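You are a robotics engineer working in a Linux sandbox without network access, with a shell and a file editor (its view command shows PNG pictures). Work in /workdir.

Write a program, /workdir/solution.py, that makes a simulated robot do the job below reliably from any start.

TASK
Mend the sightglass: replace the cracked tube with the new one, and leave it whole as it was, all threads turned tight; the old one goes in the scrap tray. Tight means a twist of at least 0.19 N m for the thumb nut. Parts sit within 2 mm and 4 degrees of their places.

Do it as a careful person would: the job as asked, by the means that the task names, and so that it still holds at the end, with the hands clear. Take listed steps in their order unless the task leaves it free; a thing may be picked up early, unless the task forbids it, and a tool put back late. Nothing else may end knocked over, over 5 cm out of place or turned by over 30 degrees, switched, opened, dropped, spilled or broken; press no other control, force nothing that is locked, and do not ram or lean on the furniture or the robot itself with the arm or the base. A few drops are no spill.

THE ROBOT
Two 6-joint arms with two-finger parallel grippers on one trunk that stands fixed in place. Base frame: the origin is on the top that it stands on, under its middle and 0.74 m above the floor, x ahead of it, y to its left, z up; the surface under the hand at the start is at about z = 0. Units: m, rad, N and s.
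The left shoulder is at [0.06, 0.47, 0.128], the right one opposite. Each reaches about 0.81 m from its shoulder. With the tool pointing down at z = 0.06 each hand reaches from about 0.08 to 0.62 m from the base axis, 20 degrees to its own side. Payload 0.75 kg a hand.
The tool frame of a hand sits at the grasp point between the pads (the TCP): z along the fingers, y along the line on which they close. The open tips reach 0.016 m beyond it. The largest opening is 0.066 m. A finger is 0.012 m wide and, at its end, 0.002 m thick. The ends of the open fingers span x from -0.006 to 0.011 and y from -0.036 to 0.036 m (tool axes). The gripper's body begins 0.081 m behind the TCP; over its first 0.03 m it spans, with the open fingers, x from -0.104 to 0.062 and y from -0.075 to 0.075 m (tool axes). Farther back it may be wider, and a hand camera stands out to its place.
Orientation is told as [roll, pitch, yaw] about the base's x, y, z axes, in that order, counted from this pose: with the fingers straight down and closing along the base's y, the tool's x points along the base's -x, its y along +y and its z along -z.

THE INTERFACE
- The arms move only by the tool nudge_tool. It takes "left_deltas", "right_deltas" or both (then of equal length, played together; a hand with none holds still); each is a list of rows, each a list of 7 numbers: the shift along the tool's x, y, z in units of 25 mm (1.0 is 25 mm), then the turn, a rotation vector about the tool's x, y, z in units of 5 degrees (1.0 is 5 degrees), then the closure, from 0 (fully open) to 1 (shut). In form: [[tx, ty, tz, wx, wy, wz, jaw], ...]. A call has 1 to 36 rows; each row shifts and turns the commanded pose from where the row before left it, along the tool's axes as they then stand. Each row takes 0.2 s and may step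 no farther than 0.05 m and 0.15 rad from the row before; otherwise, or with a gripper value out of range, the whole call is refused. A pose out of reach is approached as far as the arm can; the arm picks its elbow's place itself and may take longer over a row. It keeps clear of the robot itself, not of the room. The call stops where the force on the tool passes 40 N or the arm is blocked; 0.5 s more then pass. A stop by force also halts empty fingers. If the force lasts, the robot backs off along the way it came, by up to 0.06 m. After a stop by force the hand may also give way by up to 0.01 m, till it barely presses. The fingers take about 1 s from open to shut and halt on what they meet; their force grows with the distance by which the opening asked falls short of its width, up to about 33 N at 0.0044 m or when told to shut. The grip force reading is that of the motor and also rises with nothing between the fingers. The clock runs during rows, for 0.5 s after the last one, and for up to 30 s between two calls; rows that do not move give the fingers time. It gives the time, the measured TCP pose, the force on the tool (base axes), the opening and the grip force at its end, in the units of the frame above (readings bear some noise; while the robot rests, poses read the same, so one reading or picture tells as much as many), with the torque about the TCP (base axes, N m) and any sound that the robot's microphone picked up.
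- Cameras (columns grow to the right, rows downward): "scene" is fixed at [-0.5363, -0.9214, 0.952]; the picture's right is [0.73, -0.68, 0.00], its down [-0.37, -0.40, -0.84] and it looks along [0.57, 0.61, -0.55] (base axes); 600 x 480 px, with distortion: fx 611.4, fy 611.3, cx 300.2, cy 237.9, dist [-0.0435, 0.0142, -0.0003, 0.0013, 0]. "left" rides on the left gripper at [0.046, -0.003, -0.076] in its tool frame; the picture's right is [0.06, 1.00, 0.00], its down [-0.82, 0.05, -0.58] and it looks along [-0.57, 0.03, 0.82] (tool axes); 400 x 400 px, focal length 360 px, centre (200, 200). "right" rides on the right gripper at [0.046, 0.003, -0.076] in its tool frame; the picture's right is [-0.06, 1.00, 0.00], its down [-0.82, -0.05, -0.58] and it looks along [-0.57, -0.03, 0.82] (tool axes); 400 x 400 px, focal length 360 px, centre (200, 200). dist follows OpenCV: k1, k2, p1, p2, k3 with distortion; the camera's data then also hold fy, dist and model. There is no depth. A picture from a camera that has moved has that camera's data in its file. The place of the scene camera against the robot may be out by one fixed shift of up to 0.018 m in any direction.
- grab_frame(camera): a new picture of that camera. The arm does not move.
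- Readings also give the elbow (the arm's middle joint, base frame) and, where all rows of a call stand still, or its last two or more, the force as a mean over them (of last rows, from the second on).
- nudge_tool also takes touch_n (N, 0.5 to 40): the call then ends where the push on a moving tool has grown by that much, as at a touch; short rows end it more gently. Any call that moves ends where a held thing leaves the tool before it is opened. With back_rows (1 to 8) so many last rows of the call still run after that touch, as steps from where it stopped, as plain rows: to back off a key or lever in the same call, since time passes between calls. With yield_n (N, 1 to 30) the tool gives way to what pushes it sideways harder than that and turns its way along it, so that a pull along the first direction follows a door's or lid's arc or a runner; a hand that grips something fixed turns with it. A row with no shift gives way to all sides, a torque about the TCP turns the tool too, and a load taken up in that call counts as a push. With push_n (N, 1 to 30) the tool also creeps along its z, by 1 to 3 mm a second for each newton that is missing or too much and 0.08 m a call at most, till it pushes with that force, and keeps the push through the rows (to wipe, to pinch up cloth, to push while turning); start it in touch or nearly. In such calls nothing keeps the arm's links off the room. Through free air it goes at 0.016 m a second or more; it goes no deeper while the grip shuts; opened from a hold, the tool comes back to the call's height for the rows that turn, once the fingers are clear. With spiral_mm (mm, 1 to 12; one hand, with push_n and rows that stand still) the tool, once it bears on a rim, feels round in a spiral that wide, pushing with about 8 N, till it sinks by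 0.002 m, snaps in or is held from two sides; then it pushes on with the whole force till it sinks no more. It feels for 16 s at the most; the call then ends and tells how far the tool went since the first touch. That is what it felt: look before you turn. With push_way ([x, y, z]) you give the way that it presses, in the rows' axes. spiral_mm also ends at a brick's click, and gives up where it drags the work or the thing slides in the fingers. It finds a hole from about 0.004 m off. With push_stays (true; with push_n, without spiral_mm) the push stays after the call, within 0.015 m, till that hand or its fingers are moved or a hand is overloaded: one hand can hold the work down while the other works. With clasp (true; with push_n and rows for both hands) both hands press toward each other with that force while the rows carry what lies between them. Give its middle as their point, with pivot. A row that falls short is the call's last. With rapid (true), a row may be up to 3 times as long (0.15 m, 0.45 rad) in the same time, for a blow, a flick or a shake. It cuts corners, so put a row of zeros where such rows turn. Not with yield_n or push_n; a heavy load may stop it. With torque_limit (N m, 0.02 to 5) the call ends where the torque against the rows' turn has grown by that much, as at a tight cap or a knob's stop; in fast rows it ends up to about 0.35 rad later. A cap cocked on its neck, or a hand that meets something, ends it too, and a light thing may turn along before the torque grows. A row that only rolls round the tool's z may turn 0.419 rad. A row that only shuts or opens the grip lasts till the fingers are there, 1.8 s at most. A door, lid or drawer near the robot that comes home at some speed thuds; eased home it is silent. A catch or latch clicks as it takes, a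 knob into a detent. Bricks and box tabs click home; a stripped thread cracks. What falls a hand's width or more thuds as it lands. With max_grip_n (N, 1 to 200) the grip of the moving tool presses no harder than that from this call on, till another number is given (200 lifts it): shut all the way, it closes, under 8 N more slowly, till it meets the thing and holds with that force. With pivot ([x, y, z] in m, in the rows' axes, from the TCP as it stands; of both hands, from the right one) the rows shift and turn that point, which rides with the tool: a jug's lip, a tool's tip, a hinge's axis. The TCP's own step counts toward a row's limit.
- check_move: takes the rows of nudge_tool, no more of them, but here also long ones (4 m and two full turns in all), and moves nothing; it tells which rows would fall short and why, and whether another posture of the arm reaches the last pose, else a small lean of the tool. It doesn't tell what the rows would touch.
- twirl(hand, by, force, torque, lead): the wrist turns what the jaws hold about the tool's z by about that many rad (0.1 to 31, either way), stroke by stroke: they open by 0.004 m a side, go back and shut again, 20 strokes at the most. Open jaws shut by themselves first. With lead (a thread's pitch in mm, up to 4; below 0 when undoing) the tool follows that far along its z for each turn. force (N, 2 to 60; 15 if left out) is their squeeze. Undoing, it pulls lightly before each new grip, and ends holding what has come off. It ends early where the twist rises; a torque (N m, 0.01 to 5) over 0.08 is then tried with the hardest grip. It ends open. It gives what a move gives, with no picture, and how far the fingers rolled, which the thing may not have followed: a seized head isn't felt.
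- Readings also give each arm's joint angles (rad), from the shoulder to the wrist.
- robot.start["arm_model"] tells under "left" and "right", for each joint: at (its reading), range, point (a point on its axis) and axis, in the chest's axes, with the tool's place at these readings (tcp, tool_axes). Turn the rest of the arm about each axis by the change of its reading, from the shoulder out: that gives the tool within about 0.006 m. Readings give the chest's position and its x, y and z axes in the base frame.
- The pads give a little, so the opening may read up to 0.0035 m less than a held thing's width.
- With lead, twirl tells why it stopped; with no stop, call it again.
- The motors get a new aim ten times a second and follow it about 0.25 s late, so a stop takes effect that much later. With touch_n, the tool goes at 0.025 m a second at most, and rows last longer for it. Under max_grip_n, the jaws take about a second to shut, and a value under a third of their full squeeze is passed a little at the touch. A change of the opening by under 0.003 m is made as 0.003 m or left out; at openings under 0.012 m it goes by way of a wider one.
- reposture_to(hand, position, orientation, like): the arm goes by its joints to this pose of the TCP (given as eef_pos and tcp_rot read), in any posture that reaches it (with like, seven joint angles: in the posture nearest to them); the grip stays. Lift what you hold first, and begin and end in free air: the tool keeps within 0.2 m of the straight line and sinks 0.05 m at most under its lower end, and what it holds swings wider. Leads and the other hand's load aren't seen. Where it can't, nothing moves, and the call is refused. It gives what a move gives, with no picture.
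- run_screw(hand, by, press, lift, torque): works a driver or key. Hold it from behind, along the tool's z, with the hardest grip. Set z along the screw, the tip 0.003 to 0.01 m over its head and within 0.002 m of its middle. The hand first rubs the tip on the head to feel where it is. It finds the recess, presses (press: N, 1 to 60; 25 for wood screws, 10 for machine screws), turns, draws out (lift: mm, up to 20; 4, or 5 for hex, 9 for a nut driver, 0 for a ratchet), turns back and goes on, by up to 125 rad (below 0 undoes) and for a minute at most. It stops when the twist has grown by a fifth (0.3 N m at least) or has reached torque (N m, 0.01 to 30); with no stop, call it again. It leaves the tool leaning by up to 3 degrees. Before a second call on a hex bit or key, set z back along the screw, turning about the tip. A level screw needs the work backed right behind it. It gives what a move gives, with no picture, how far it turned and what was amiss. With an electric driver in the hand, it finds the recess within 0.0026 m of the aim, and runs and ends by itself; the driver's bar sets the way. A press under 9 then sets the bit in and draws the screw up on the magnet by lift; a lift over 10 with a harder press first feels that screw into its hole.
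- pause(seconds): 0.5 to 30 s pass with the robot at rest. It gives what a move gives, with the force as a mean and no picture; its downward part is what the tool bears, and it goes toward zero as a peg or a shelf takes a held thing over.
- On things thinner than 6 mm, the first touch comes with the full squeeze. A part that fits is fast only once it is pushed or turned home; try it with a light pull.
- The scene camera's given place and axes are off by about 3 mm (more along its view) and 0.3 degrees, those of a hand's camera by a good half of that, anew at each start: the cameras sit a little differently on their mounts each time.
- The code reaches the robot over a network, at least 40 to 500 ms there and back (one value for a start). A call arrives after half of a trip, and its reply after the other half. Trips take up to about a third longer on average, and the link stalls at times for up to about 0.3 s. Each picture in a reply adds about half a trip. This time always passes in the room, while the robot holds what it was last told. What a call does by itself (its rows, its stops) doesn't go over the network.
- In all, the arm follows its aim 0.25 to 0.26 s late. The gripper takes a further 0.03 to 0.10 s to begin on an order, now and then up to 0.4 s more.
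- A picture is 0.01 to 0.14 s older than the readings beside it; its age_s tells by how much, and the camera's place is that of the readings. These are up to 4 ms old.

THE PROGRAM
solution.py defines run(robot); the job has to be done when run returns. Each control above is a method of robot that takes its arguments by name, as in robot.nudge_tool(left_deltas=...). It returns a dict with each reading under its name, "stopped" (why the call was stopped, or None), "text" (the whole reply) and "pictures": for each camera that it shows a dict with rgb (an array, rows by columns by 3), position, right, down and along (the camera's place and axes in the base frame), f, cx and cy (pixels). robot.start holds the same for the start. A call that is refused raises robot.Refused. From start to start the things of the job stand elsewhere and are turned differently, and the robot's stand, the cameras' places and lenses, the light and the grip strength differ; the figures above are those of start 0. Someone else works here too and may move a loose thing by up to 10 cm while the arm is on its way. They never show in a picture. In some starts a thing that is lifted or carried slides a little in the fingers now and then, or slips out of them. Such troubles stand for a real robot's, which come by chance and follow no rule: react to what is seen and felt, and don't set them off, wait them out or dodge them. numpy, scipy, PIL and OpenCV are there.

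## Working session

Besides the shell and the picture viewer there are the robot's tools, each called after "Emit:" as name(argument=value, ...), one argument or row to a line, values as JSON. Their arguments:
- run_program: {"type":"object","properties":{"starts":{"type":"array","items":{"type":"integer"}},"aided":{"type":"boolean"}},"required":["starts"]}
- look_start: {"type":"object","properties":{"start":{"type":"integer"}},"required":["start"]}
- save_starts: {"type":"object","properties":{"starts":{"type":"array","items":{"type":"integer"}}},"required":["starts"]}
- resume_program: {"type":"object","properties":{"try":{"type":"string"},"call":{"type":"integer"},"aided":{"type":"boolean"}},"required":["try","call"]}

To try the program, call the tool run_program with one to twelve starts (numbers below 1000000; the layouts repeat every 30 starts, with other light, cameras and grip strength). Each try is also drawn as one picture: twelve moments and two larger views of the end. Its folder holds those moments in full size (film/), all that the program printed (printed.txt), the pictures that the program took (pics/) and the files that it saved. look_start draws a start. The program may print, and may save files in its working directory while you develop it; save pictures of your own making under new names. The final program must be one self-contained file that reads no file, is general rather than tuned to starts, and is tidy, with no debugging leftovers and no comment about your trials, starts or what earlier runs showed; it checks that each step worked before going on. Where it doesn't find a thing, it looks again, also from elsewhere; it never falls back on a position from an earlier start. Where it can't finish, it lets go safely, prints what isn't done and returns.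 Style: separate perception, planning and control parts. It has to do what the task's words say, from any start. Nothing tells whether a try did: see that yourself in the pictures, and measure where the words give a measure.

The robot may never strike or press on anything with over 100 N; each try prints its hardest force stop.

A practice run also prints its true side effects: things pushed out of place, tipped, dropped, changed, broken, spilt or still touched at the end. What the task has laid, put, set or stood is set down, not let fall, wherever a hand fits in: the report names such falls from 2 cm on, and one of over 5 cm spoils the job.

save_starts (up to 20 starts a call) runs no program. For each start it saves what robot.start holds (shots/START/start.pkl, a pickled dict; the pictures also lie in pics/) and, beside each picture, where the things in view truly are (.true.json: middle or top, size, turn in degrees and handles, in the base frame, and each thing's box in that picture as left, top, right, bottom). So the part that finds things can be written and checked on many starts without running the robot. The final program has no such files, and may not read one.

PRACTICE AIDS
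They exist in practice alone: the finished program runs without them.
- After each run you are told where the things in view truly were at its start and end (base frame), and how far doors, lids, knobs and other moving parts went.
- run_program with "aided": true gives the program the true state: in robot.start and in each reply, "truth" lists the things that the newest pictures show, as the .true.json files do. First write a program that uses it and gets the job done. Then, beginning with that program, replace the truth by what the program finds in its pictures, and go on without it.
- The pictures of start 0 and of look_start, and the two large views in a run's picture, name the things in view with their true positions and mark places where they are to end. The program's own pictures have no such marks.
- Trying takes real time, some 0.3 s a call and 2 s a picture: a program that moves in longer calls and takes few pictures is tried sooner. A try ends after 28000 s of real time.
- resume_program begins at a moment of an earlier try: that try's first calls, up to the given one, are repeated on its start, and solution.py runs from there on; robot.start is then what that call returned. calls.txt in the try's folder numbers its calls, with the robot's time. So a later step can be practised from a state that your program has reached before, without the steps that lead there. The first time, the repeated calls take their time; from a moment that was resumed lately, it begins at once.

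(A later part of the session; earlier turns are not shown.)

Emit:
run_program(
  starts=[261,262,263,264,265,266,267,268,269,270,271,272],
)

```text
start 261: the program ran to its end; ended at 1519 s after 906 calls; force stops 0; side effects: none; picture: runs/122_start261/film.png
truly, at the start (base frame, m): new tube middle [0.166, 0.247, 0.038], turned -177.0 degrees; top flange middle [0.17, 0.11, 0.152], turned -90.0 degrees; thumb nut middle [0.214, 0.11, 0.164], turned -90.0 degrees; thumb nut middle [0.148, 0.148, 0.164], turned -90.0 degrees; thumb nut middle [0.148, 0.072, 0.164], turned -90.0 degrees; cracked tube middle [0.17, 0.11, 0.099], turned -90.0 degrees; scrap tray top [0.261, -0.157, 0.004], turned -57.0 degrees; leaflet middle [0.405, 0.292, 0.133], turned -97.0 degrees; scrap tray middle [0.261, -0.157, 0.02], turned -57.0 degrees
truly, at the end (base frame, m): new tube middle [0.17, 0.109, 0.099], turned 107.0 degrees; rubber seal middle [0.17, 0.11, 0.134], turned -119.0 degrees; top flange middle [0.17, 0.109, 0.152], turned -90.0 degrees; thumb nut middle [0.214, 0.11, 0.164], turned -92.0 degrees; thumb nut middle [0.148, 0.148, 0.164], turned -47.0 degrees; thumb nut middle [0.148, 0.072, 0.164], turned -36.0 degrees; cracked tube middle [0.261, -0.154, 0.042], turned -103.0 degrees; leaflet middle [0.405, 0.292, 0.133], turned -97.0 degrees; scrap tray middle [0.261, -0.157, 0.02], turned -57.0 degrees
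The sight glass is mended and the cracked tube is in the scrap tray.

start 262: the program ran to its end; ended at 1649 s after 936 calls; force stops 0; side effects: none; picture: runs/122_start262/film.png
truly, at the start (base frame, m): rubber seal middle [0.17, 0.11, 0.063], turned -90.0 degrees; new tube middle [-0.006, 0.256, 0.038], turned -114.0 degrees; top flange middle [0.17, 0.11, 0.152], turned -90.0 degrees; thumb nut middle [0.214, 0.11, 0.164], turned -90.0 degrees; thumb nut middle [0.148, 0.148, 0.164], turned -90.0 degrees; thumb nut middle [0.148, 0.072, 0.164], turned -90.0 degrees; cracked tube middle [0.17, 0.11, 0.099], turned -90.0 degrees; leaflet middle [0.413, 0.362, 0.133], turned -96.0 degrees; scrap tray middle [0.317, -0.196, 0.02], turned -51.0 degrees
truly, at the end (base frame, m): rubber seal middle [0.17, 0.111, 0.063], turned -91.0 degrees; new tube middle [0.17, 0.111, 0.099], turned -84.0 degrees; rubber seal middle [0.17, 0.11, 0.134], turned -129.0 degrees; top flange middle [0.17, 0.11, 0.152], turned -90.0 degrees; thumb nut middle [0.214, 0.11, 0.164], turned -46.0 degrees; thumb nut middle [0.148, 0.148, 0.164], turned -30.0 degrees; thumb nut middle [0.148, 0.072, 0.164], turned -64.0 degrees; cracked tube middle [0.32, -0.193, 0.042], turned -120.0 degrees; leaflet middle [0.413, 0.362, 0.133], turned -96.0 degrees; scrap tray middle [0.317, -0.195, 0.02], turned -51.0 degrees
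The sight glass is mended and the cracked tube is in the scrap tray.

start 263: the program ran to its end; ended at 1709 s after 877 calls; force stops 0; side effects: none; picture: runs/122_start263/film.png
truly, at the start (base frame, m): rubber seal middle [0.17, 0.11, 0.063], turned -90.0 degrees; new tube middle [0.233, 0.245, 0.038], turned -115.0 degrees; top flange middle [0.17, 0.11, 0.152], turned -90.0 degrees; thumb nut middle [0.214, 0.11, 0.164], turned -90.0 degrees; thumb nut middle [0.148, 0.148, 0.164], turned -90.0 degrees; thumb nut middle [0.148, 0.072, 0.164], turned -90.0 degrees; cracked tube middle [0.17, 0.11, 0.099], turned -90.0 degrees; scrap tray top [0.148, -0.211, 0.004], turned -86.0 degrees; leaflet middle [0.406, 0.325, 0.133], turned -90.0 degrees; scrap tray middle [0.148, -0.211, 0.02], turned -86.0 degrees
truly, at the end (base frame, m): rubber seal middle [0.17, 0.11, 0.063], turned -90.0 degrees; new tube middle [0.17, 0.111, 0.099], turned -131.0 degrees; rubber seal middle [0.17, 0.111, 0.134], turned -119.0 degrees; top flange middle [0.17, 0.111, 0.152], turned -90.0 degrees; thumb nut middle [0.214, 0.11, 0.164], turned -76.0 degrees; thumb nut middle [0.148, 0.148, 0.164], turned -91.0 degrees; thumb nut middle [0.148, 0.072, 0.164], turned -96.0 degrees; cracked tube middle [0.144, -0.209, 0.042], turned -89.0 degrees; leaflet middle [0.406, 0.325, 0.133], turned -90.0 degrees; scrap tray middle [0.148, -0.211, 0.02], turned -86.0 degrees
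The sight glass is mended and the cracked tube is in the scrap tray.

start 264: the program ran to its end; ended at 1419 s after 850 calls; force stops 0; side effects: none; picture: runs/122_start264/film.png
truly, at the start (base frame, m): new tube middle [0.327, 0.037, 0.038], turned -118.0 degrees; top flange middle [0.17, 0.06, 0.152], turned -90.0 degrees; thumb nut middle [0.214, 0.06, 0.164], turned -90.0 degrees; thumb nut middle [0.148, 0.098, 0.164], turned -90.0 degrees; thumb nut middle [0.148, 0.022, 0.164], turned -90.0 degrees; cracked tube middle [0.17, 0.06, 0.099], turned -90.0 degrees; scrap tray top [0.326, -0.267, 0.004], turned -113.0 degrees; scrap tray middle [0.326, -0.267, 0.02], turned -113.0 degrees; leaflet middle [0.471, 0.311, 0.133], turned -86.0 degrees
truly, at the end (base frame, m): rubber seal middle [0.17, 0.06, 0.063], turned -90.0 degrees; new tube middle [0.17, 0.06, 0.099], turned 165.0 degrees; rubber seal middle [0.17, 0.06, 0.134], turned 151.0 degrees; top flange middle [0.17, 0.061, 0.152], turned -90.0 degrees; thumb nut middle [0.214, 0.06, 0.164], turned -92.0 degrees; thumb nut middle [0.148, 0.098, 0.164], turned -43.0 degrees; thumb nut middle [0.148, 0.022, 0.164], turned -35.0 degrees; cracked tube middle [0.326, -0.268, 0.042], turned 165.0 degrees; scrap tray top [0.326, -0.267, 0.004], turned -113.0 degrees; leaflet middle [0.471, 0.311, 0.133], turned -86.0 degrees; scrap tray middle [0.326, -0.267, 0.02], turned -113.0 degrees
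The sight glass is mended and the cracked tube is in the scrap tray.

start 265: the program ran to its end; ended at 1413 s after 873 calls; force stops 0; side effects: none; picture: runs/122_start265/film.png
truly, at the start (base frame, m): rubber seal middle [0.22, 0.11, 0.063], turned -90.0 degrees; new tube middle [0.292, 0.306, 0.038], turned 10.0 degrees; top flange middle [0.22, 0.11, 0.152], turned -90.0 degrees; thumb nut middle [0.264, 0.11, 0.164], turned -90.0 degrees; thumb nut middle [0.198, 0.148, 0.164], turned -90.0 degrees; thumb nut middle [0.198, 0.072, 0.164], turned -90.0 degrees; cracked tube middle [0.22, 0.11, 0.099], turned -90.0 degrees; scrap tray top [0.213, -0.079, 0.004], turned -85.0 degrees; leaflet middle [0.503, 0.311, 0.133], turned -85.0 degrees
truly, at the end (base frame, m): rubber seal middle [0.22, 0.11, 0.063], turned -92.0 degrees; new tube middle [0.22, 0.111, 0.099], turned -5.0 degrees; rubber seal middle [0.219, 0.111, 0.134], turned -121.0 degrees; top flange middle [0.22, 0.11, 0.152], turned -90.0 degrees; thumb nut middle [0.264, 0.11, 0.164], turned -115.0 degrees; thumb nut middle [0.198, 0.148, 0.164], turned -48.0 degrees; thumb nut middle [0.198, 0.072, 0.164], turned -22.0 degrees; cracked tube middle [0.216, -0.078, 0.042], turned -135.0 degrees; scrap tray top [0.213, -0.079, 0.004], turned -85.0 degrees; leaflet middle [0.503, 0.311, 0.133], turned -85.0 degrees
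The sight glass is mended and the cracked tube is in the scrap tray.

start 266: the program ran to its end; ended at 1977 s after 1103 calls; force stops 0; side effects: none; picture: runs/122_start266/film.png
truly, at the start (base frame, m): new tube middle [0.128, 0.221, 0.038], turned -178.0 degrees; top flange middle [0.12, 0.06, 0.152], turned -90.0 degrees; thumb nut middle [0.164, 0.06, 0.164], turned -90.0 degrees; thumb nut middle [0.098, 0.098, 0.164], turned -90.0 degrees; thumb nut middle [0.098, 0.022, 0.164], turned -90.0 degrees; cracked tube middle [0.12, 0.06, 0.099], turned -90.0 degrees; scrap tray top [0.197, -0.144, 0.004], turned -94.0 degrees; leaflet middle [0.346, 0.306, 0.133], turned -76.0 degrees; scrap tray middle [0.197, -0.144, 0.02], turned -94.0 degrees
truly, at the end (base frame, m): rubber seal middle [0.12, 0.059, 0.063], turned -98.0 degrees; new tube middle [0.12, 0.059, 0.099], turned -176.0 degrees; rubber seal middle [0.12, 0.059, 0.134], turned 165.0 degrees; top flange middle [0.12, 0.06, 0.152], turned -90.0 degrees; thumb nut middle [0.164, 0.06, 0.164], turned -79.0 degrees; thumb nut middle [0.098, 0.098, 0.164], turned -68.0 degrees; thumb nut middle [0.098, 0.022, 0.164], turned 43.0 degrees; cracked tube middle [0.198, -0.143, 0.042], turned -110.0 degrees; leaflet middle [0.346, 0.306, 0.133], turned -76.0 degrees
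The sight glass is mended and the cracked tube is in the scrap tray.

start 267: the program ran to its end; ended at 1529 s after 929 calls; force stops 0; side effects: none; picture: runs/122_start267/film.png
truly, at the start (base frame, m): new tube middle [0.288, 0.275, 0.038], turned 146.0 degrees; top flange middle [0.22, 0.11, 0.152], turned -90.0 degrees; thumb nut middle [0.264, 0.11, 0.164], turned -90.0 degrees; thumb nut middle [0.198, 0.148, 0.164], turned -90.0 degrees; thumb nut middle [0.198, 0.072, 0.164], turned -90.0 degrees; cracked tube middle [0.22, 0.11, 0.099], turned -90.0 degrees; scrap tray top [0.246, -0.216, 0.004], turned -123.0 degrees; leaflet middle [0.506, 0.252, 0.133], turned -81.0 degrees; scrap tray middle [0.246, -0.216, 0.02], turned -123.0 degrees
truly, at the end (base frame, m): new tube middle [0.22, 0.11, 0.099], turned 115.0 degrees; rubber seal middle [0.22, 0.109, 0.134], turned -114.0 degrees; top flange middle [0.22, 0.11, 0.152], turned -90.0 degrees; thumb nut middle [0.264, 0.11, 0.164], turned -116.0 degrees; thumb nut middle [0.198, 0.148, 0.164], turned -13.0 degrees; thumb nut middle [0.198, 0.072, 0.164], turned -55.0 degrees; cracked tube middle [0.25, -0.219, 0.042], turned -118.0 degrees; scrap tray middle [0.246, -0.216, 0.02], turned -123.0 degrees; leaflet middle [0.506, 0.252, 0.133], turned -81.0 degrees
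The sight glass is mended and the cracked tube is in the scrap tray.

start 268: the program ran to its end; ended at 1453 s after 887 calls; force stops 0; side effects: none; picture: runs/122_start268/film.png
truly, at the start (base frame, m): new tube middle [0.183, 0.305, 0.038], turned -12.0 degrees; top flange middle [0.17, 0.11, 0.152], turned -90.0 degrees; thumb nut middle [0.214, 0.11, 0.164], turned -90.0 degrees; thumb nut middle [0.148, 0.148, 0.164], turned -90.0 degrees; thumb nut middle [0.148, 0.072, 0.164], turned -90.0 degrees; cracked tube middle [0.17, 0.11, 0.099], turned -90.0 degrees; scrap tray top [0.252, -0.155, 0.004], turned -124.0 degrees; leaflet middle [0.463, 0.228, 0.133], turned -92.0 degrees; scrap tray middle [0.252, -0.155, 0.02], turned -124.0 degrees
truly, at the end (base frame, m): rubber seal middle [0.17, 0.11, 0.063], turned -93.0 degrees; new tube middle [0.17, 0.11, 0.099], turned -42.0 degrees; rubber seal middle [0.17, 0.109, 0.134], turned -138.0 degrees; top flange middle [0.17, 0.11, 0.152], turned -90.0 degrees; thumb nut middle [0.214, 0.11, 0.164], turned -56.0 degrees; thumb nut middle [0.148, 0.148, 0.164], turned -40.0 degrees; thumb nut middle [0.148, 0.072, 0.164], turned -49.0 degrees; cracked tube middle [0.255, -0.151, 0.042], turned -105.0 degrees; scrap tray top [0.252, -0.155, 0.004], turned -124.0 degrees; leaflet middle [0.463, 0.228, 0.133], turned -92.0 degrees
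The sight glass is mended and the cracked tube is in the scrap tray.

start 269: the program ran to its end; ended at 1492 s after 862 calls; force stops 0; side effects: none; picture: runs/122_start269/film.png
truly, at the start (base frame, m): new tube middle [0.21, 0.479, 0.038], turned -43.0 degrees; top flange middle [0.17, 0.11, 0.152], turned -90.0 degrees; thumb nut middle [0.214, 0.11, 0.164], turned -90.0 degrees; thumb nut middle [0.148, 0.148, 0.164], turned -90.0 degrees; thumb nut middle [0.148, 0.072, 0.164], turned -90.0 degrees; cracked tube middle [0.17, 0.11, 0.099], turned -90.0 degrees; scrap tray top [0.158, -0.096, 0.004], turned -116.0 degrees; leaflet middle [0.445, 0.289, 0.133], turned -74.0 degrees
truly, at the end (base frame, m): new tube middle [0.17, 0.11, 0.099], turned -59.0 degrees; top flange middle [0.169, 0.11, 0.152], turned -90.0 degrees; thumb nut middle [0.214, 0.11, 0.164], turned -93.0 degrees; thumb nut middle [0.148, 0.148, 0.164], turned -54.0 degrees; thumb nut middle [0.148, 0.072, 0.164], turned -81.0 degrees; cracked tube middle [0.16, -0.092, 0.042], turned -89.0 degrees; scrap tray top [0.158, -0.096, 0.004], turned -116.0 degrees; leaflet middle [0.445, 0.289, 0.133], turned -74.0 degrees
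The sight glass is mended and the cracked tube is in the scrap tray.

start 270: the program ran to its end; ended at 1473 s after 889 calls; force stops 0; side effects: none; picture: runs/122_start270/film.png
truly, at the start (base frame, m): rubber seal middle [0.22, 0.11, 0.063], turned -90.0 degrees; new tube middle [0.271, 0.253, 0.038], turned 127.0 degrees; top flange middle [0.22, 0.11, 0.152], turned -90.0 degrees; thumb nut middle [0.264, 0.11, 0.164], turned -90.0 degrees; thumb nut middle [0.198, 0.148, 0.164], turned -90.0 degrees; thumb nut middle [0.198, 0.072, 0.164], turned -90.0 degrees; cracked tube middle [0.22, 0.11, 0.099], turned -90.0 degrees; scrap tray top [0.143, -0.185, 0.004], turned -78.0 degrees; leaflet middle [0.513, 0.299, 0.133], turned -92.0 degrees
truly, at the end (base frame, m): rubber seal middle [0.22, 0.11, 0.063], turned -85.0 degrees; new tube middle [0.22, 0.11, 0.099], turned 141.0 degrees; rubber seal middle [0.22, 0.11, 0.134], turned -116.0 degrees; top flange middle [0.221, 0.11, 0.152], turned -90.0 degrees; thumb nut middle [0.264, 0.11, 0.164], turned -111.0 degrees; thumb nut middle [0.198, 0.148, 0.164], turned -75.0 degrees; thumb nut middle [0.198, 0.072, 0.164], turned -66.0 degrees; cracked tube middle [0.142, -0.183, 0.042], turned -116.0 degrees; scrap tray top [0.143, -0.185, 0.004], turned -78.0 degrees; leaflet middle [0.513, 0.299, 0.133], turned -92.0 degrees; scrap tray middle [0.143, -0.185, 0.02], turned -78.0 degrees
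The sight glass is mended and the cracked tube is in the scrap tray.

start 271: the program ran to its end; ended at 1407 s after 842 calls; force stops 0; side effects: none; picture: runs/122_start271/film.png
truly, at the start (base frame, m): rubber seal middle [0.22, 0.11, 0.063], turned -90.0 degrees; new tube middle [0.276, 0.314, 0.038], turned -121.0 degrees; top flange middle [0.22, 0.11, 0.152], turned -90.0 degrees; thumb nut middle [0.264, 0.11, 0.164], turned -90.0 degrees; thumb nut middle [0.198, 0.148, 0.164], turned -90.0 degrees; thumb nut middle [0.198, 0.072, 0.164], turned -90.0 degrees; cracked tube middle [0.22, 0.11, 0.099], turned -90.0 degrees; scrap tray top [0.287, -0.086, 0.004], turned -70.0 degrees; leaflet middle [0.488, 0.256, 0.133], turned -89.0 degrees
truly, at the end (base frame, m): rubber seal middle [0.221, 0.11, 0.063], turned -88.0 degrees; new tube middle [0.221, 0.11, 0.099], turned -151.0 degrees; top flange middle [0.221, 0.11, 0.152], turned -90.0 degrees; thumb nut middle [0.264, 0.11, 0.164], turned -134.0 degrees; thumb nut middle [0.198, 0.148, 0.164], turned -36.0 degrees; thumb nut middle [0.198, 0.072, 0.164], turned -66.0 degrees; cracked tube middle [0.286, -0.082, 0.042], turned -118.0 degrees; scrap tray top [0.287, -0.086, 0.004], turned -70.0 degrees; leaflet middle [0.488, 0.256, 0.133], turned -89.0 degrees
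The sight glass is mended and the cracked tube is in the scrap tray.

start 272: the program ran to its end; ended at 1393 s after 826 calls; force stops 0; side effects: none; picture: runs/122_start272/film.png
truly, at the start (base frame, m): new tube middle [0.177, 0.252, 0.038], turned 138.0 degrees; top flange middle [0.17, 0.11, 0.152], turned -90.0 degrees; thumb nut middle [0.214, 0.11, 0.164], turned -90.0 degrees; thumb nut middle [0.148, 0.148, 0.164], turned -90.0 degrees; thumb nut middle [0.148, 0.072, 0.164], turned -90.0 degrees; cracked tube middle [0.17, 0.11, 0.099], turned -90.0 degrees; scrap tray top [0.119, -0.193, 0.004], turned -103.0 degrees; leaflet middle [0.454, 0.189, 0.133], turned -87.0 degrees
truly, at the end (base frame, m): rubber seal middle [0.17, 0.11, 0.064], turned -90.0 degrees; new tube middle [0.17, 0.11, 0.099], turned 78.0 degrees; rubber seal middle [0.17, 0.11, 0.135], turned -122.0 degrees; top flange middle [0.17, 0.109, 0.153], turned -90.0 degrees; thumb nut middle [0.214, 0.11, 0.164], turned 118.0 degrees; thumb nut middle [0.148, 0.148, 0.164], turned 162.0 degrees; thumb nut middle [0.148, 0.072, 0.164], turned -110.0 degrees; cracked tube middle [0.119, -0.19, 0.042], turned -70.0 degrees; leaflet middle [0.454, 0.189, 0.133], turned -87.0 degrees; scrap tray middle [0.119, -0.193, 0.02], turned -103.0 degrees
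The sight glass is mended and the cracked tube is in the scrap tray.
```

```bash
cd /workdir; md5sum solution.py dev/solution_v4.py; wc -l solution.py; ls runs | tail -14; for d in runs/*start266 runs/*start269 runs/*start271; do echo "== $d"; ls $d; tail -n 25 $d/printed.txt; done
```

```text
310bb226614b9bf5645c369a9c28898e  solution.py
310bb226614b9bf5645c369a9c28898e  dev/solution_v4.py
2250 solution.py
120_start300
121_start325
122_start261
122_start262
122_start263
122_start264
122_start265
122_start266
122_start267
122_start268
122_start269
122_start270
122_start271
122_start272
== runs/122_start266
calls.txt
film
film.png
pics
printed.txt
solution.py
The sight glass is mended and the cracked tube is in the scrap tray.
== runs/122_start269
calls.txt
film
film.png
pics
printed.txt
solution.py
The sight glass is mended and the cracked tube is in the scrap tray.
== runs/122_start271
calls.txt
film
film.png
pics
printed.txt
solution.py
The sight glass is mended and the cracked tube is in the scrap tray.
```

View /workdir/runs/122_start269/film.png

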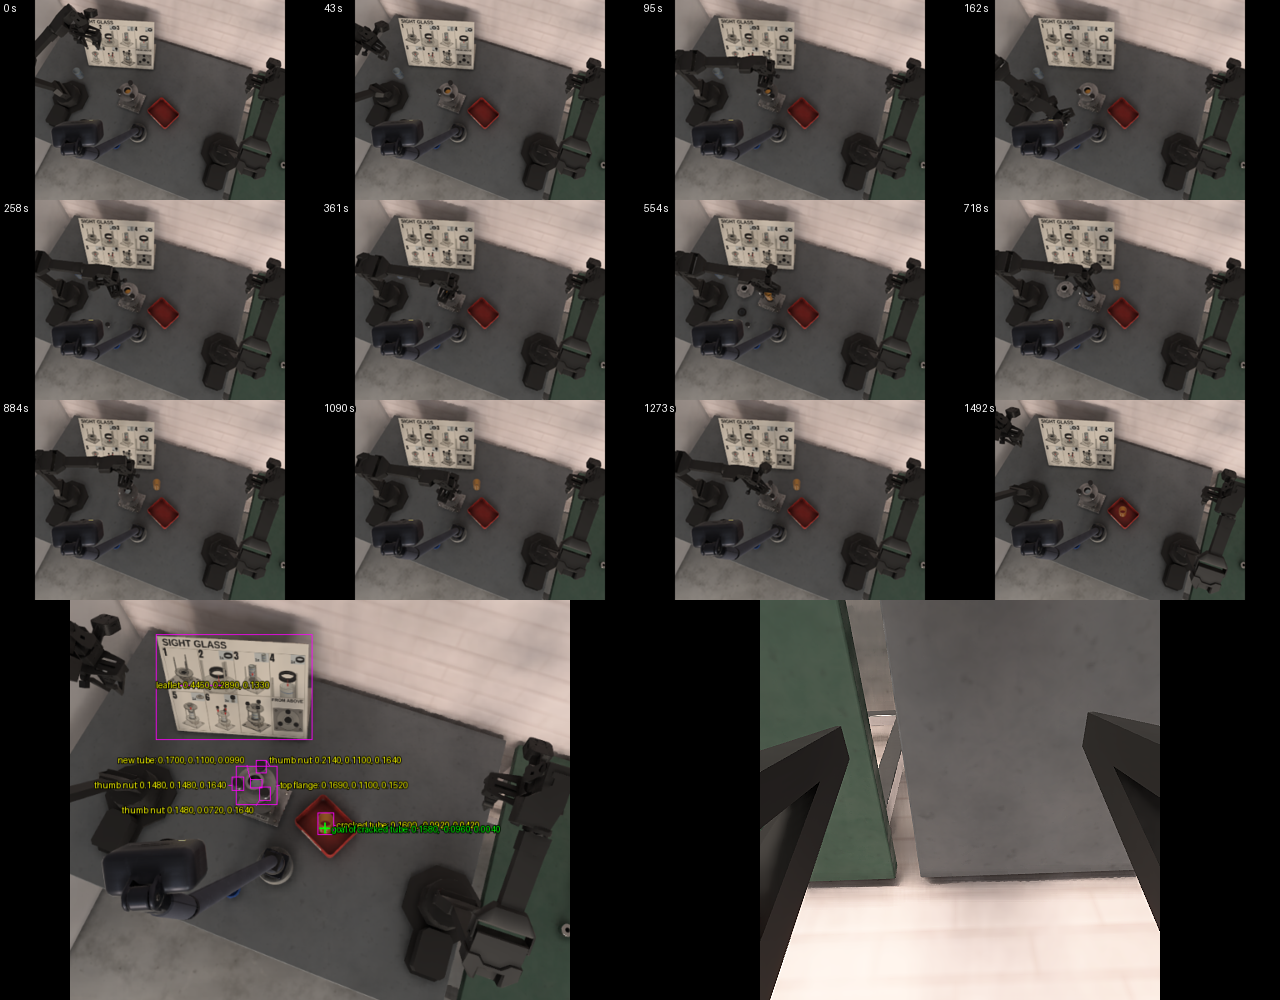

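View /workdir/runs/122_start271/film.png

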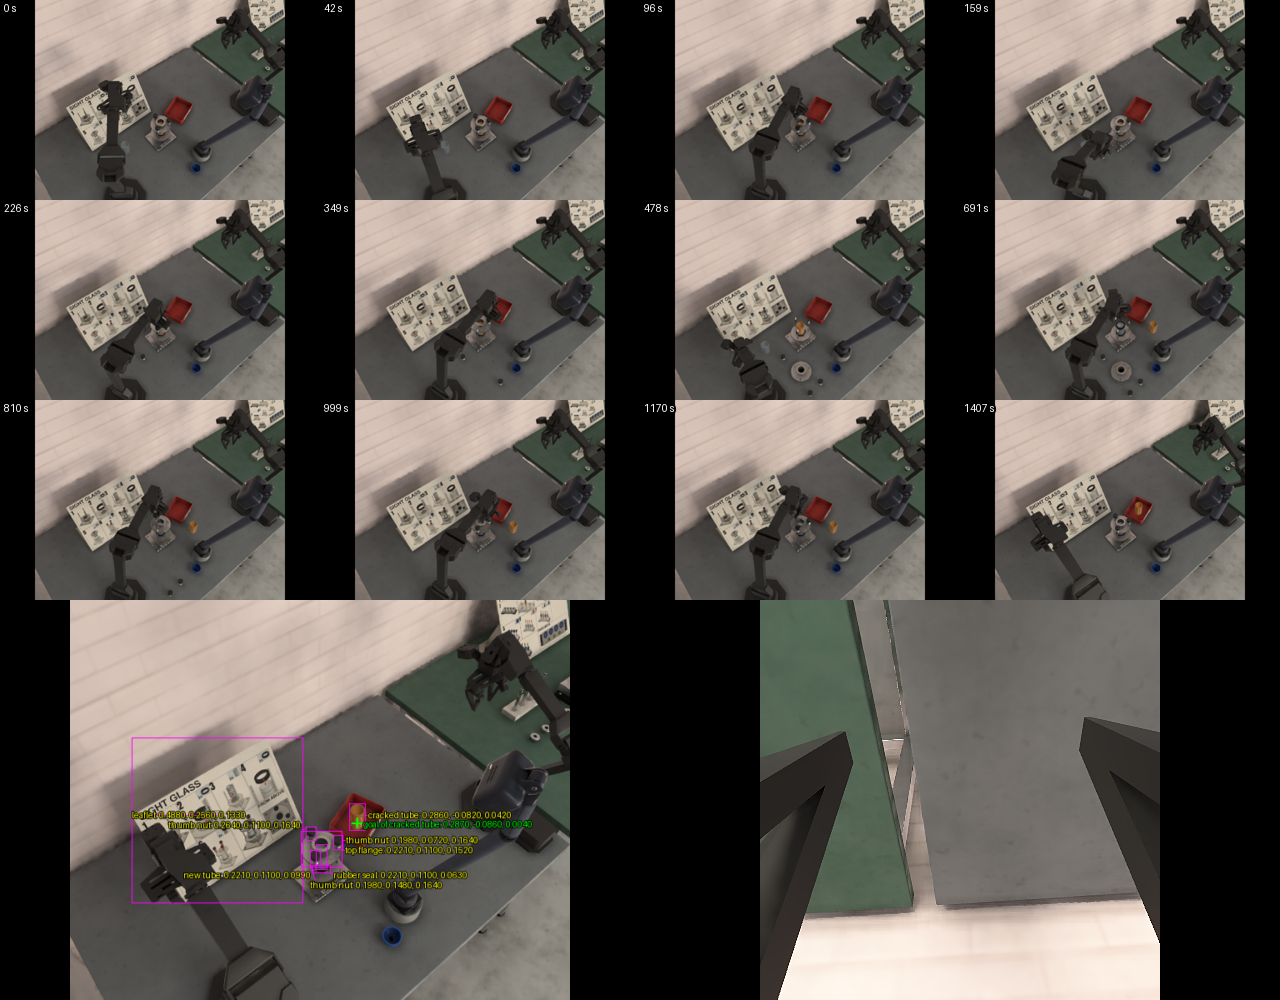

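View /workdir/runs/122_start266/film.png

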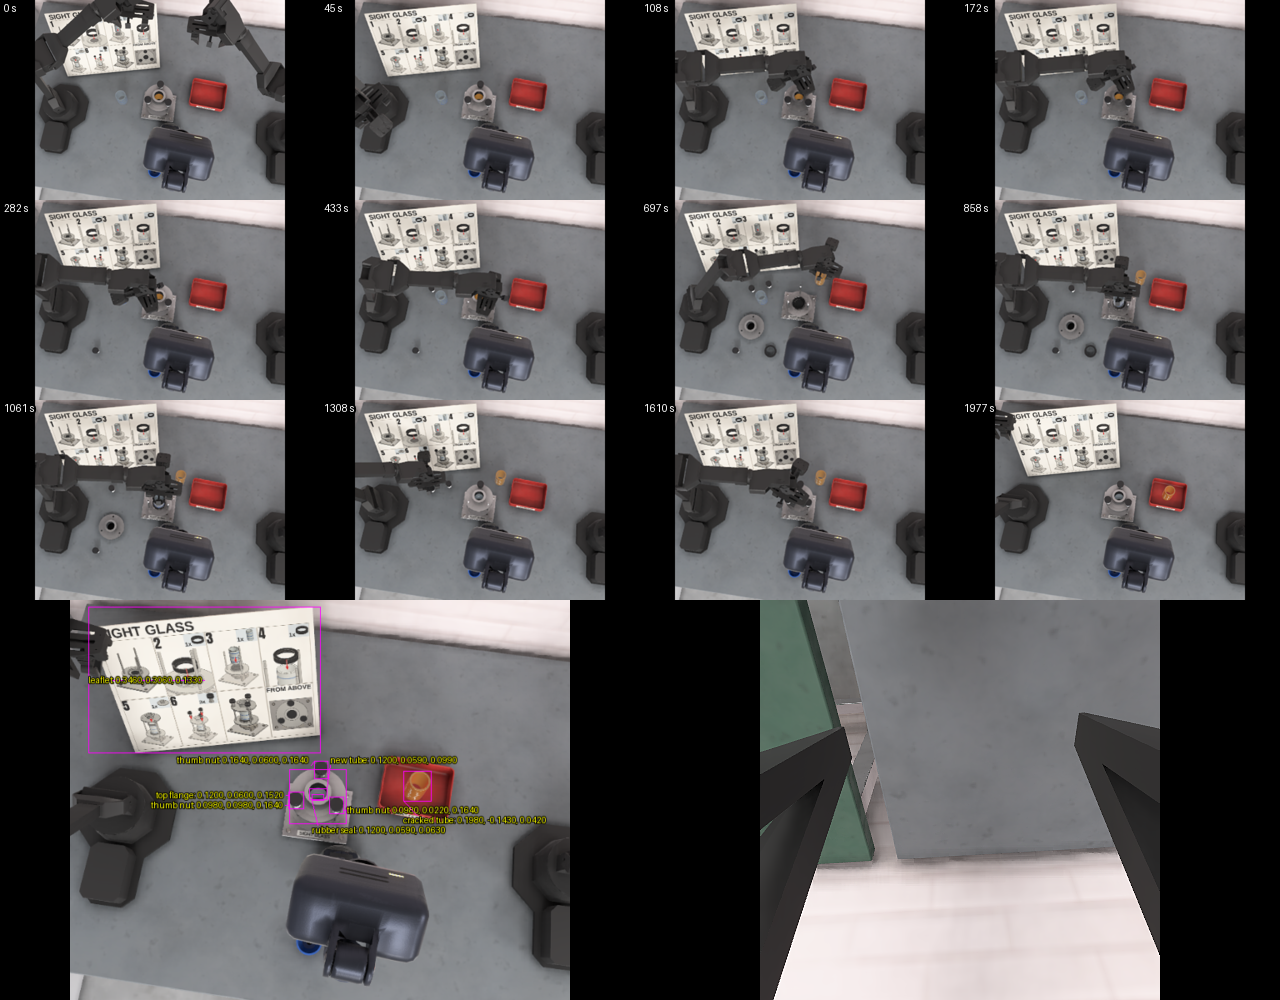

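Emit:
run_program(
  starts=[273,274,275,276,277,278,279,280,281,282,283,284],
)

```text
start 273: the program ran to its end; ended at 1417 s after 859 calls; force stops 0; side effects: none; picture: runs/123_start273/film.png
truly, at the start (base frame, m): new tube middle [0.051, 0.316, 0.038], turned 94.0 degrees; top flange middle [0.17, 0.11, 0.152], turned -90.0 degrees; thumb nut middle [0.214, 0.11, 0.164], turned -90.0 degrees; thumb nut middle [0.148, 0.148, 0.164], turned -90.0 degrees; thumb nut middle [0.148, 0.072, 0.164], turned -90.0 degrees; cracked tube middle [0.17, 0.11, 0.099], turned -90.0 degrees; scrap tray top [0.336, -0.1, 0.004], turned -111.0 degrees; leaflet middle [0.422, 0.431, 0.133], turned -75.0 degrees
truly, at the end (base frame, m): new tube middle [0.17, 0.11, 0.099], turned 64.0 degrees; rubber seal middle [0.17, 0.11, 0.134], turned -164.0 degrees; top flange middle [0.17, 0.11, 0.152], turned -90.0 degrees; thumb nut middle [0.214, 0.11, 0.164], turned -55.0 degrees; thumb nut middle [0.148, 0.148, 0.164], turned -61.0 degrees; thumb nut middle [0.148, 0.072, 0.164], turned -14.0 degrees; cracked tube middle [0.34, -0.097, 0.042], turned -120.0 degrees; scrap tray top [0.336, -0.1, 0.004], turned -111.0 degrees; leaflet middle [0.422, 0.431, 0.133], turned -75.0 degrees
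The sight glass is mended and the cracked tube is in the scrap tray.

start 274: the program ran to its end; ended at 1686 s after 875 calls; force stops 0; side effects: none; picture: runs/123_start274/film.png
truly, at the start (base frame, m): new tube middle [0.033, 0.313, 0.038], turned 145.0 degrees; top flange middle [0.17, 0.11, 0.152], turned -90.0 degrees; thumb nut middle [0.214, 0.11, 0.164], turned -90.0 degrees; thumb nut middle [0.148, 0.148, 0.164], turned -90.0 degrees; thumb nut middle [0.148, 0.072, 0.164], turned -90.0 degrees; cracked tube middle [0.17, 0.11, 0.099], turned -90.0 degrees; scrap tray top [0.26, -0.135, 0.004], turned -85.0 degrees; leaflet middle [0.424, 0.314, 0.133], turned -77.0 degrees
truly, at the end (base frame, m): rubber seal middle [0.171, 0.11, 0.063], turned -90.0 degrees; new tube middle [0.171, 0.11, 0.099], turned 131.0 degrees; rubber seal middle [0.171, 0.11, 0.134], turned -136.0 degrees; top flange middle [0.17, 0.11, 0.152], turned -90.0 degrees; thumb nut middle [0.214, 0.11, 0.164], turned -51.0 degrees; thumb nut middle [0.148, 0.148, 0.164], turned -15.0 degrees; thumb nut middle [0.148, 0.072, 0.164], turned -48.0 degrees; cracked tube middle [0.261, -0.137, 0.042], turned -77.0 degrees; leaflet middle [0.424, 0.314, 0.133], turned -77.0 degrees
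The sight glass is mended and the cracked tube is in the scrap tray.

start 275: the program ran to its end; ended at 1589 s after 1068 calls; force stops 0; side effects: none; picture: runs/123_start275/film.png
truly, at the start (base frame, m): rubber seal middle [0.17, 0.11, 0.063], turned -90.0 degrees; new tube middle [0.015, 0.102, 0.038], turned 33.0 degrees; top flange middle [0.17, 0.11, 0.152], turned -90.0 degrees; thumb nut middle [0.214, 0.11, 0.164], turned -90.0 degrees; thumb nut middle [0.148, 0.148, 0.164], turned -90.0 degrees; thumb nut middle [0.148, 0.072, 0.164], turned -90.0 degrees; cracked tube middle [0.17, 0.11, 0.099], turned -90.0 degrees; scrap tray top [0.198, -0.226, 0.004], turned -66.0 degrees; leaflet middle [0.453, 0.317, 0.133], turned -81.0 degrees; scrap tray middle [0.198, -0.226, 0.02], turned -66.0 degrees
truly, at the end (base frame, m): rubber seal middle [0.17, 0.11, 0.063], turned -89.0 degrees; new tube middle [0.17, 0.11, 0.099], turned 33.0 degrees; rubber seal middle [0.17, 0.111, 0.134], turned -152.0 degrees; top flange middle [0.17, 0.111, 0.152], turned -90.0 degrees; thumb nut middle [0.214, 0.11, 0.164], turned -53.0 degrees; thumb nut middle [0.148, 0.148, 0.164], turned 41.0 degrees; thumb nut middle [0.148, 0.072, 0.164], turned -44.0 degrees; cracked tube middle [0.196, -0.226, 0.042], turned -105.0 degrees; scrap tray top [0.198, -0.226, 0.004], turned -66.0 degrees; leaflet middle [0.453, 0.317, 0.133], turned -81.0 degrees; scrap tray middle [0.198, -0.226, 0.02], turned -66.0 degrees
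The sight glass is mended and the cracked tube is in the scrap tray.

start 276: the program ran to its end; ended at 846 s after 458 calls; force stops 0; side effects: none; picture: runs/123_start276/film.png
truly, at the start (base frame, m): new tube middle [0.13, 0.277, 0.038], turned -169.0 degrees; top flange middle [0.12, 0.11, 0.152], turned -90.0 degrees; thumb nut middle [0.164, 0.11, 0.164], turned -90.0 degrees; thumb nut middle [0.098, 0.148, 0.164], turned -90.0 degrees; thumb nut middle [0.098, 0.072, 0.164], turned -90.0 degrees; cracked tube middle [0.12, 0.11, 0.099], turned -90.0 degrees; leaflet middle [0.433, 0.25, 0.133], turned -88.0 degrees
truly, at the end (base frame, m): rubber seal middle [0.126, 0.11, 0.067], turned -107.0 degrees; new tube middle [0.13, 0.277, 0.038], turned -169.0 degrees; rubber seal middle [0.232, 0.298, 0.006], turned -32.0 degrees; top flange middle [-0.032, 0.26, 0.017], turned -90.0 degrees; thumb nut middle [-0.112, 0.17, 0.018], turned -36.0 degrees; thumb nut middle [0.261, 0.389, 0.018], turned 47.0 degrees; thumb nut middle [-0.133, 0.321, 0.018], turned -59.0 degrees; cracked tube middle [0.138, -0.062, 0.038], turned -92.0 degrees; leaflet middle [0.433, 0.25, 0.133], turned -88.0 degrees
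Stopped: the cracked tube does not go into its seat.
Not done: take tube out, put tube in, put seal on, put flange on, put nuts on, tighten nuts, scrap tube

start 277: the program ran to its end; ended at 1399 s after 864 calls; force stops 0; side effects: none; picture: runs/123_start277/film.png
truly, at the start (base frame, m): new tube middle [0.082, 0.327, 0.038], turned -100.0 degrees; top flange middle [0.17, 0.11, 0.152], turned -90.0 degrees; thumb nut middle [0.214, 0.11, 0.164], turned -90.0 degrees; thumb nut middle [0.148, 0.148, 0.164], turned -90.0 degrees; thumb nut middle [0.148, 0.072, 0.164], turned -90.0 degrees; cracked tube middle [0.17, 0.11, 0.099], turned -90.0 degrees; scrap tray top [0.293, -0.226, 0.004], turned -91.0 degrees; leaflet middle [0.477, 0.177, 0.133], turned -80.0 degrees; scrap tray middle [0.293, -0.226, 0.02], turned -91.0 degrees
truly, at the end (base frame, m): rubber seal middle [0.17, 0.11, 0.063], turned -89.0 degrees; new tube middle [0.169, 0.11, 0.099], turned -144.0 degrees; rubber seal middle [0.169, 0.111, 0.134], turned 178.0 degrees; top flange middle [0.17, 0.11, 0.152], turned -90.0 degrees; thumb nut middle [0.214, 0.11, 0.164], turned -34.0 degrees; thumb nut middle [0.148, 0.148, 0.164], turned -22.0 degrees; thumb nut middle [0.148, 0.072, 0.164], turned -70.0 degrees; cracked tube middle [0.292, -0.231, 0.042], turned -104.0 degrees; scrap tray middle [0.293, -0.226, 0.02], turned -91.0 degrees
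The sight glass is mended and the cracked tube is in the scrap tray.

start 278: the program ran to its end; ended at 1498 s after 866 calls; force stops 0; side effects: none; picture: runs/123_start278/film.png
truly, at the start (base frame, m): rubber seal middle [0.17, 0.11, 0.063], turned -90.0 degrees; new tube middle [0.337, 0.201, 0.038], turned -148.0 degrees; top flange middle [0.17, 0.11, 0.152], turned -90.0 degrees; thumb nut middle [0.214, 0.11, 0.164], turned -90.0 degrees; thumb nut middle [0.148, 0.148, 0.164], turned -90.0 degrees; thumb nut middle [0.148, 0.072, 0.164], turned -90.0 degrees; cracked tube middle [0.17, 0.11, 0.099], turned -90.0 degrees; scrap tray top [0.267, -0.105, 0.004], turned -116.0 degrees; leaflet middle [0.509, 0.208, 0.133], turned -91.0 degrees
truly, at the end (base frame, m): rubber seal middle [0.17, 0.111, 0.063], turned -92.0 degrees; new tube middle [0.17, 0.111, 0.099], turned -161.0 degrees; top flange middle [0.17, 0.109, 0.152], turned -90.0 degrees; thumb nut middle [0.214, 0.11, 0.164], turned -47.0 degrees; thumb nut middle [0.148, 0.148, 0.164], turned -28.0 degrees; thumb nut middle [0.148, 0.072, 0.164], turned -10.0 degrees; cracked tube middle [0.268, -0.103, 0.042], turned -111.0 degrees; scrap tray top [0.267, -0.105, 0.004], turned -116.0 degrees; leaflet middle [0.509, 0.208, 0.133], turned -91.0 degrees
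The sight glass is mended and the cracked tube is in the scrap tray.

start 279: the program ran to its end; ended at 1343 s after 826 calls; force stops 0; side effects: none; picture: runs/123_start279/film.png
truly, at the start (base frame, m): new tube middle [0.264, 0.258, 0.038], turned 98.0 degrees; top flange middle [0.17, 0.11, 0.152], turned -90.0 degrees; thumb nut middle [0.214, 0.11, 0.164], turned -90.0 degrees; thumb nut middle [0.148, 0.148, 0.164], turned -90.0 degrees; thumb nut middle [0.148, 0.072, 0.164], turned -90.0 degrees; cracked tube middle [0.17, 0.11, 0.099], turned -90.0 degrees; scrap tray top [0.294, -0.101, 0.004], turned -118.0 degrees; leaflet middle [0.437, 0.353, 0.133], turned -95.0 degrees
truly, at the end (base frame, m): new tube middle [0.17, 0.11, 0.099], turned 39.0 degrees; rubber seal middle [0.17, 0.111, 0.134], turned -113.0 degrees; top flange middle [0.171, 0.11, 0.152], turned -90.0 degrees; thumb nut middle [0.214, 0.11, 0.164], turned -114.0 degrees; thumb nut middle [0.148, 0.148, 0.164], turned -37.0 degrees; thumb nut middle [0.148, 0.072, 0.164], turned -57.0 degrees; cracked tube middle [0.296, -0.097, 0.042], turned -104.0 degrees; leaflet middle [0.437, 0.353, 0.133], turned -95.0 degrees
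The sight glass is mended and the cracked tube is in the scrap tray.

start 280: the program ran to its end; ended at 1580 s after 944 calls; force stops 0; side effects: none; picture: runs/123_start280/film.png
truly, at the start (base frame, m): new tube middle [0.166, 0.23, 0.038], turned 153.0 degrees; top flange middle [0.17, 0.06, 0.152], turned -90.0 degrees; thumb nut middle [0.214, 0.06, 0.164], turned -90.0 degrees; thumb nut middle [0.148, 0.098, 0.164], turned -90.0 degrees; thumb nut middle [0.148, 0.022, 0.164], turned -90.0 degrees; cracked tube middle [0.17, 0.06, 0.099], turned -90.0 degrees; scrap tray top [0.083, -0.248, 0.004], turned -77.0 degrees; leaflet middle [0.398, 0.253, 0.133], turned -95.0 degrees; scrap tray middle [0.083, -0.248, 0.02], turned -77.0 degrees
truly, at the end (base frame, m): new tube middle [0.17, 0.06, 0.099], turned 167.0 degrees; rubber seal middle [0.17, 0.06, 0.134], turned -89.0 degrees; top flange middle [0.17, 0.059, 0.153], turned -90.0 degrees; thumb nut middle [0.214, 0.06, 0.164], turned 150.0 degrees; thumb nut middle [0.148, 0.098, 0.164], turned 151.0 degrees; thumb nut middle [0.148, 0.022, 0.164], turned -149.0 degrees; cracked tube middle [0.081, -0.251, 0.042], turned -119.0 degrees; leaflet middle [0.398, 0.253, 0.133], turned -95.0 degrees; scrap tray middle [0.083, -0.248, 0.02], turned -77.0 degrees
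The sight glass is mended and the cracked tube is in the scrap tray.

start 281: the program ran to its end; ended at 1684 s after 1054 calls; force stops 0; side effects: none; picture: runs/123_start281/film.png
truly, at the start (base frame, m): rubber seal middle [0.17, 0.11, 0.063], turned -90.0 degrees; new tube middle [0.122, 0.29, 0.038], turned 110.0 degrees; top flange middle [0.17, 0.11, 0.152], turned -90.0 degrees; thumb nut middle [0.214, 0.11, 0.164], turned -90.0 degrees; thumb nut middle [0.148, 0.148, 0.164], turned -90.0 degrees; thumb nut middle [0.148, 0.072, 0.164], turned -90.0 degrees; cracked tube middle [0.17, 0.11, 0.099], turned -90.0 degrees; scrap tray top [0.247, -0.11, 0.004], turned -72.0 degrees; leaflet middle [0.494, 0.353, 0.133], turned -96.0 degrees
truly, at the end (base frame, m): rubber seal middle [0.171, 0.111, 0.064], turned -94.0 degrees; new tube middle [0.171, 0.111, 0.099], turned 137.0 degrees; rubber seal middle [0.171, 0.111, 0.135], turned -92.0 degrees; top flange middle [0.171, 0.109, 0.153], turned -90.0 degrees; thumb nut middle [0.214, 0.11, 0.163], turned -169.0 degrees; thumb nut middle [0.148, 0.148, 0.164], turned 167.0 degrees; thumb nut middle [0.148, 0.072, 0.164], turned 147.0 degrees; cracked tube middle [0.246, -0.106, 0.042], turned -121.0 degrees; scrap tray top [0.247, -0.11, 0.004], turned -72.0 degrees; leaflet middle [0.494, 0.353, 0.133], turned -96.0 degrees
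The sight glass is mended and the cracked tube is in the scrap tray.

start 282: the program ran to its end; ended at 1401 s after 867 calls; force stops 0; side effects: none; picture: runs/123_start282/film.png
truly, at the start (base frame, m): new tube middle [0.177, 0.243, 0.038], turned 141.0 degrees; top flange middle [0.17, 0.11, 0.152], turned -90.0 degrees; thumb nut middle [0.214, 0.11, 0.164], turned -90.0 degrees; thumb nut middle [0.148, 0.148, 0.164], turned -90.0 degrees; thumb nut middle [0.148, 0.072, 0.164], turned -90.0 degrees; cracked tube middle [0.17, 0.11, 0.099], turned -90.0 degrees; scrap tray top [0.325, -0.191, 0.004], turned -52.0 degrees; leaflet middle [0.402, 0.268, 0.133], turned -82.0 degrees; scrap tray middle [0.325, -0.191, 0.02], turned -52.0 degrees
truly, at the end (base frame, m): rubber seal middle [0.17, 0.11, 0.063], turned -89.0 degrees; new tube middle [0.169, 0.11, 0.099], turned 80.0 degrees; rubber seal middle [0.169, 0.11, 0.134], turned -122.0 degrees; top flange middle [0.17, 0.11, 0.152], turned -90.0 degrees; thumb nut middle [0.214, 0.11, 0.164], turned -95.0 degrees; thumb nut middle [0.148, 0.148, 0.164], turned -74.0 degrees; thumb nut middle [0.148, 0.072, 0.164], turned -53.0 degrees; cracked tube middle [0.326, -0.191, 0.042], turned -119.0 degrees; scrap tray top [0.325, -0.191, 0.004], turned -52.0 degrees; leaflet middle [0.402, 0.268, 0.133], turned -82.0 degrees; scrap tray middle [0.325, -0.191, 0.02], turned -52.0 degrees
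The sight glass is mended and the cracked tube is in the scrap tray.

start 283: the program ran to its end; ended at 1381 s after 876 calls; force stops 0; side effects: none; picture: runs/123_start283/film.png
truly, at the start (base frame, m): rubber seal middle [0.17, 0.11, 0.063], turned -90.0 degrees; new tube middle [0.054, 0.109, 0.038], turned 137.0 degrees; rubber seal middle [0.17, 0.11, 0.134], turned -90.0 degrees; top flange middle [0.17, 0.11, 0.152], turned -90.0 degrees; thumb nut middle [0.214, 0.11, 0.164], turned -90.0 degrees; thumb nut middle [0.148, 0.148, 0.164], turned -90.0 degrees; thumb nut middle [0.148, 0.072, 0.164], turned -90.0 degrees; cracked tube middle [0.17, 0.11, 0.099], turned -90.0 degrees; leaflet middle [0.374, 0.402, 0.133], turned -96.0 degrees; scrap tray middle [0.212, -0.172, 0.02], turned -71.0 degrees
truly, at the end (base frame, m): rubber seal middle [0.17, 0.11, 0.063], turned -90.0 degrees; new tube middle [0.17, 0.111, 0.099], turned 135.0 degrees; rubber seal middle [0.171, 0.111, 0.134], turned -122.0 degrees; top flange middle [0.17, 0.11, 0.152], turned -90.0 degrees; thumb nut middle [0.214, 0.11, 0.164], turned -43.0 degrees; thumb nut middle [0.148, 0.148, 0.164], turned -117.0 degrees; thumb nut middle [0.148, 0.072, 0.164], turned -71.0 degrees; cracked tube middle [0.211, -0.169, 0.042], turned -106.0 degrees; leaflet middle [0.374, 0.402, 0.133], turned -96.0 degrees; scrap tray middle [0.213, -0.172, 0.02], turned -71.0 degrees
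The sight glass is mended and the cracked tube is in the scrap tray.

start 284: the program ran to its end; ended at 1428 s after 856 calls; force stops 0; side effects: none; picture: runs/123_start284/film.png
truly, at the start (base frame, m): rubber seal middle [0.17, 0.11, 0.063], turned -90.0 degrees; new tube middle [0.132, 0.231, 0.038], turned -91.0 degrees; top flange middle [0.17, 0.11, 0.152], turned -90.0 degrees; thumb nut middle [0.214, 0.11, 0.164], turned -90.0 degrees; thumb nut middle [0.148, 0.148, 0.164], turned -90.0 degrees; thumb nut middle [0.148, 0.072, 0.164], turned -90.0 degrees; cracked tube middle [0.17, 0.11, 0.099], turned -90.0 degrees; scrap tray top [0.3, -0.199, 0.004], turned -69.0 degrees; leaflet middle [0.435, 0.189, 0.133], turned -83.0 degrees; scrap tray middle [0.3, -0.199, 0.02], turned -69.0 degrees
truly, at the end (base frame, m): rubber seal middle [0.171, 0.11, 0.063], turned -88.0 degrees; new tube middle [0.17, 0.109, 0.099], turned -106.0 degrees; rubber seal middle [0.171, 0.11, 0.134], turned -120.0 degrees; top flange middle [0.17, 0.11, 0.152], turned -90.0 degrees; thumb nut middle [0.214, 0.11, 0.164], turned -98.0 degrees; thumb nut middle [0.148, 0.148, 0.164], turned -103.0 degrees; thumb nut middle [0.148, 0.072, 0.164], turned -65.0 degrees; cracked tube middle [0.299, -0.2, 0.042], turned -103.0 degrees; scrap tray top [0.3, -0.199, 0.004], turned -69.0 degrees; leaflet middle [0.435, 0.189, 0.133], turned -83.0 degrees; scrap tray middle [0.3, -0.199, 0.02], turned -69.0 degrees
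The sight glass is mended and the cracked tube is in the scrap tray.
```

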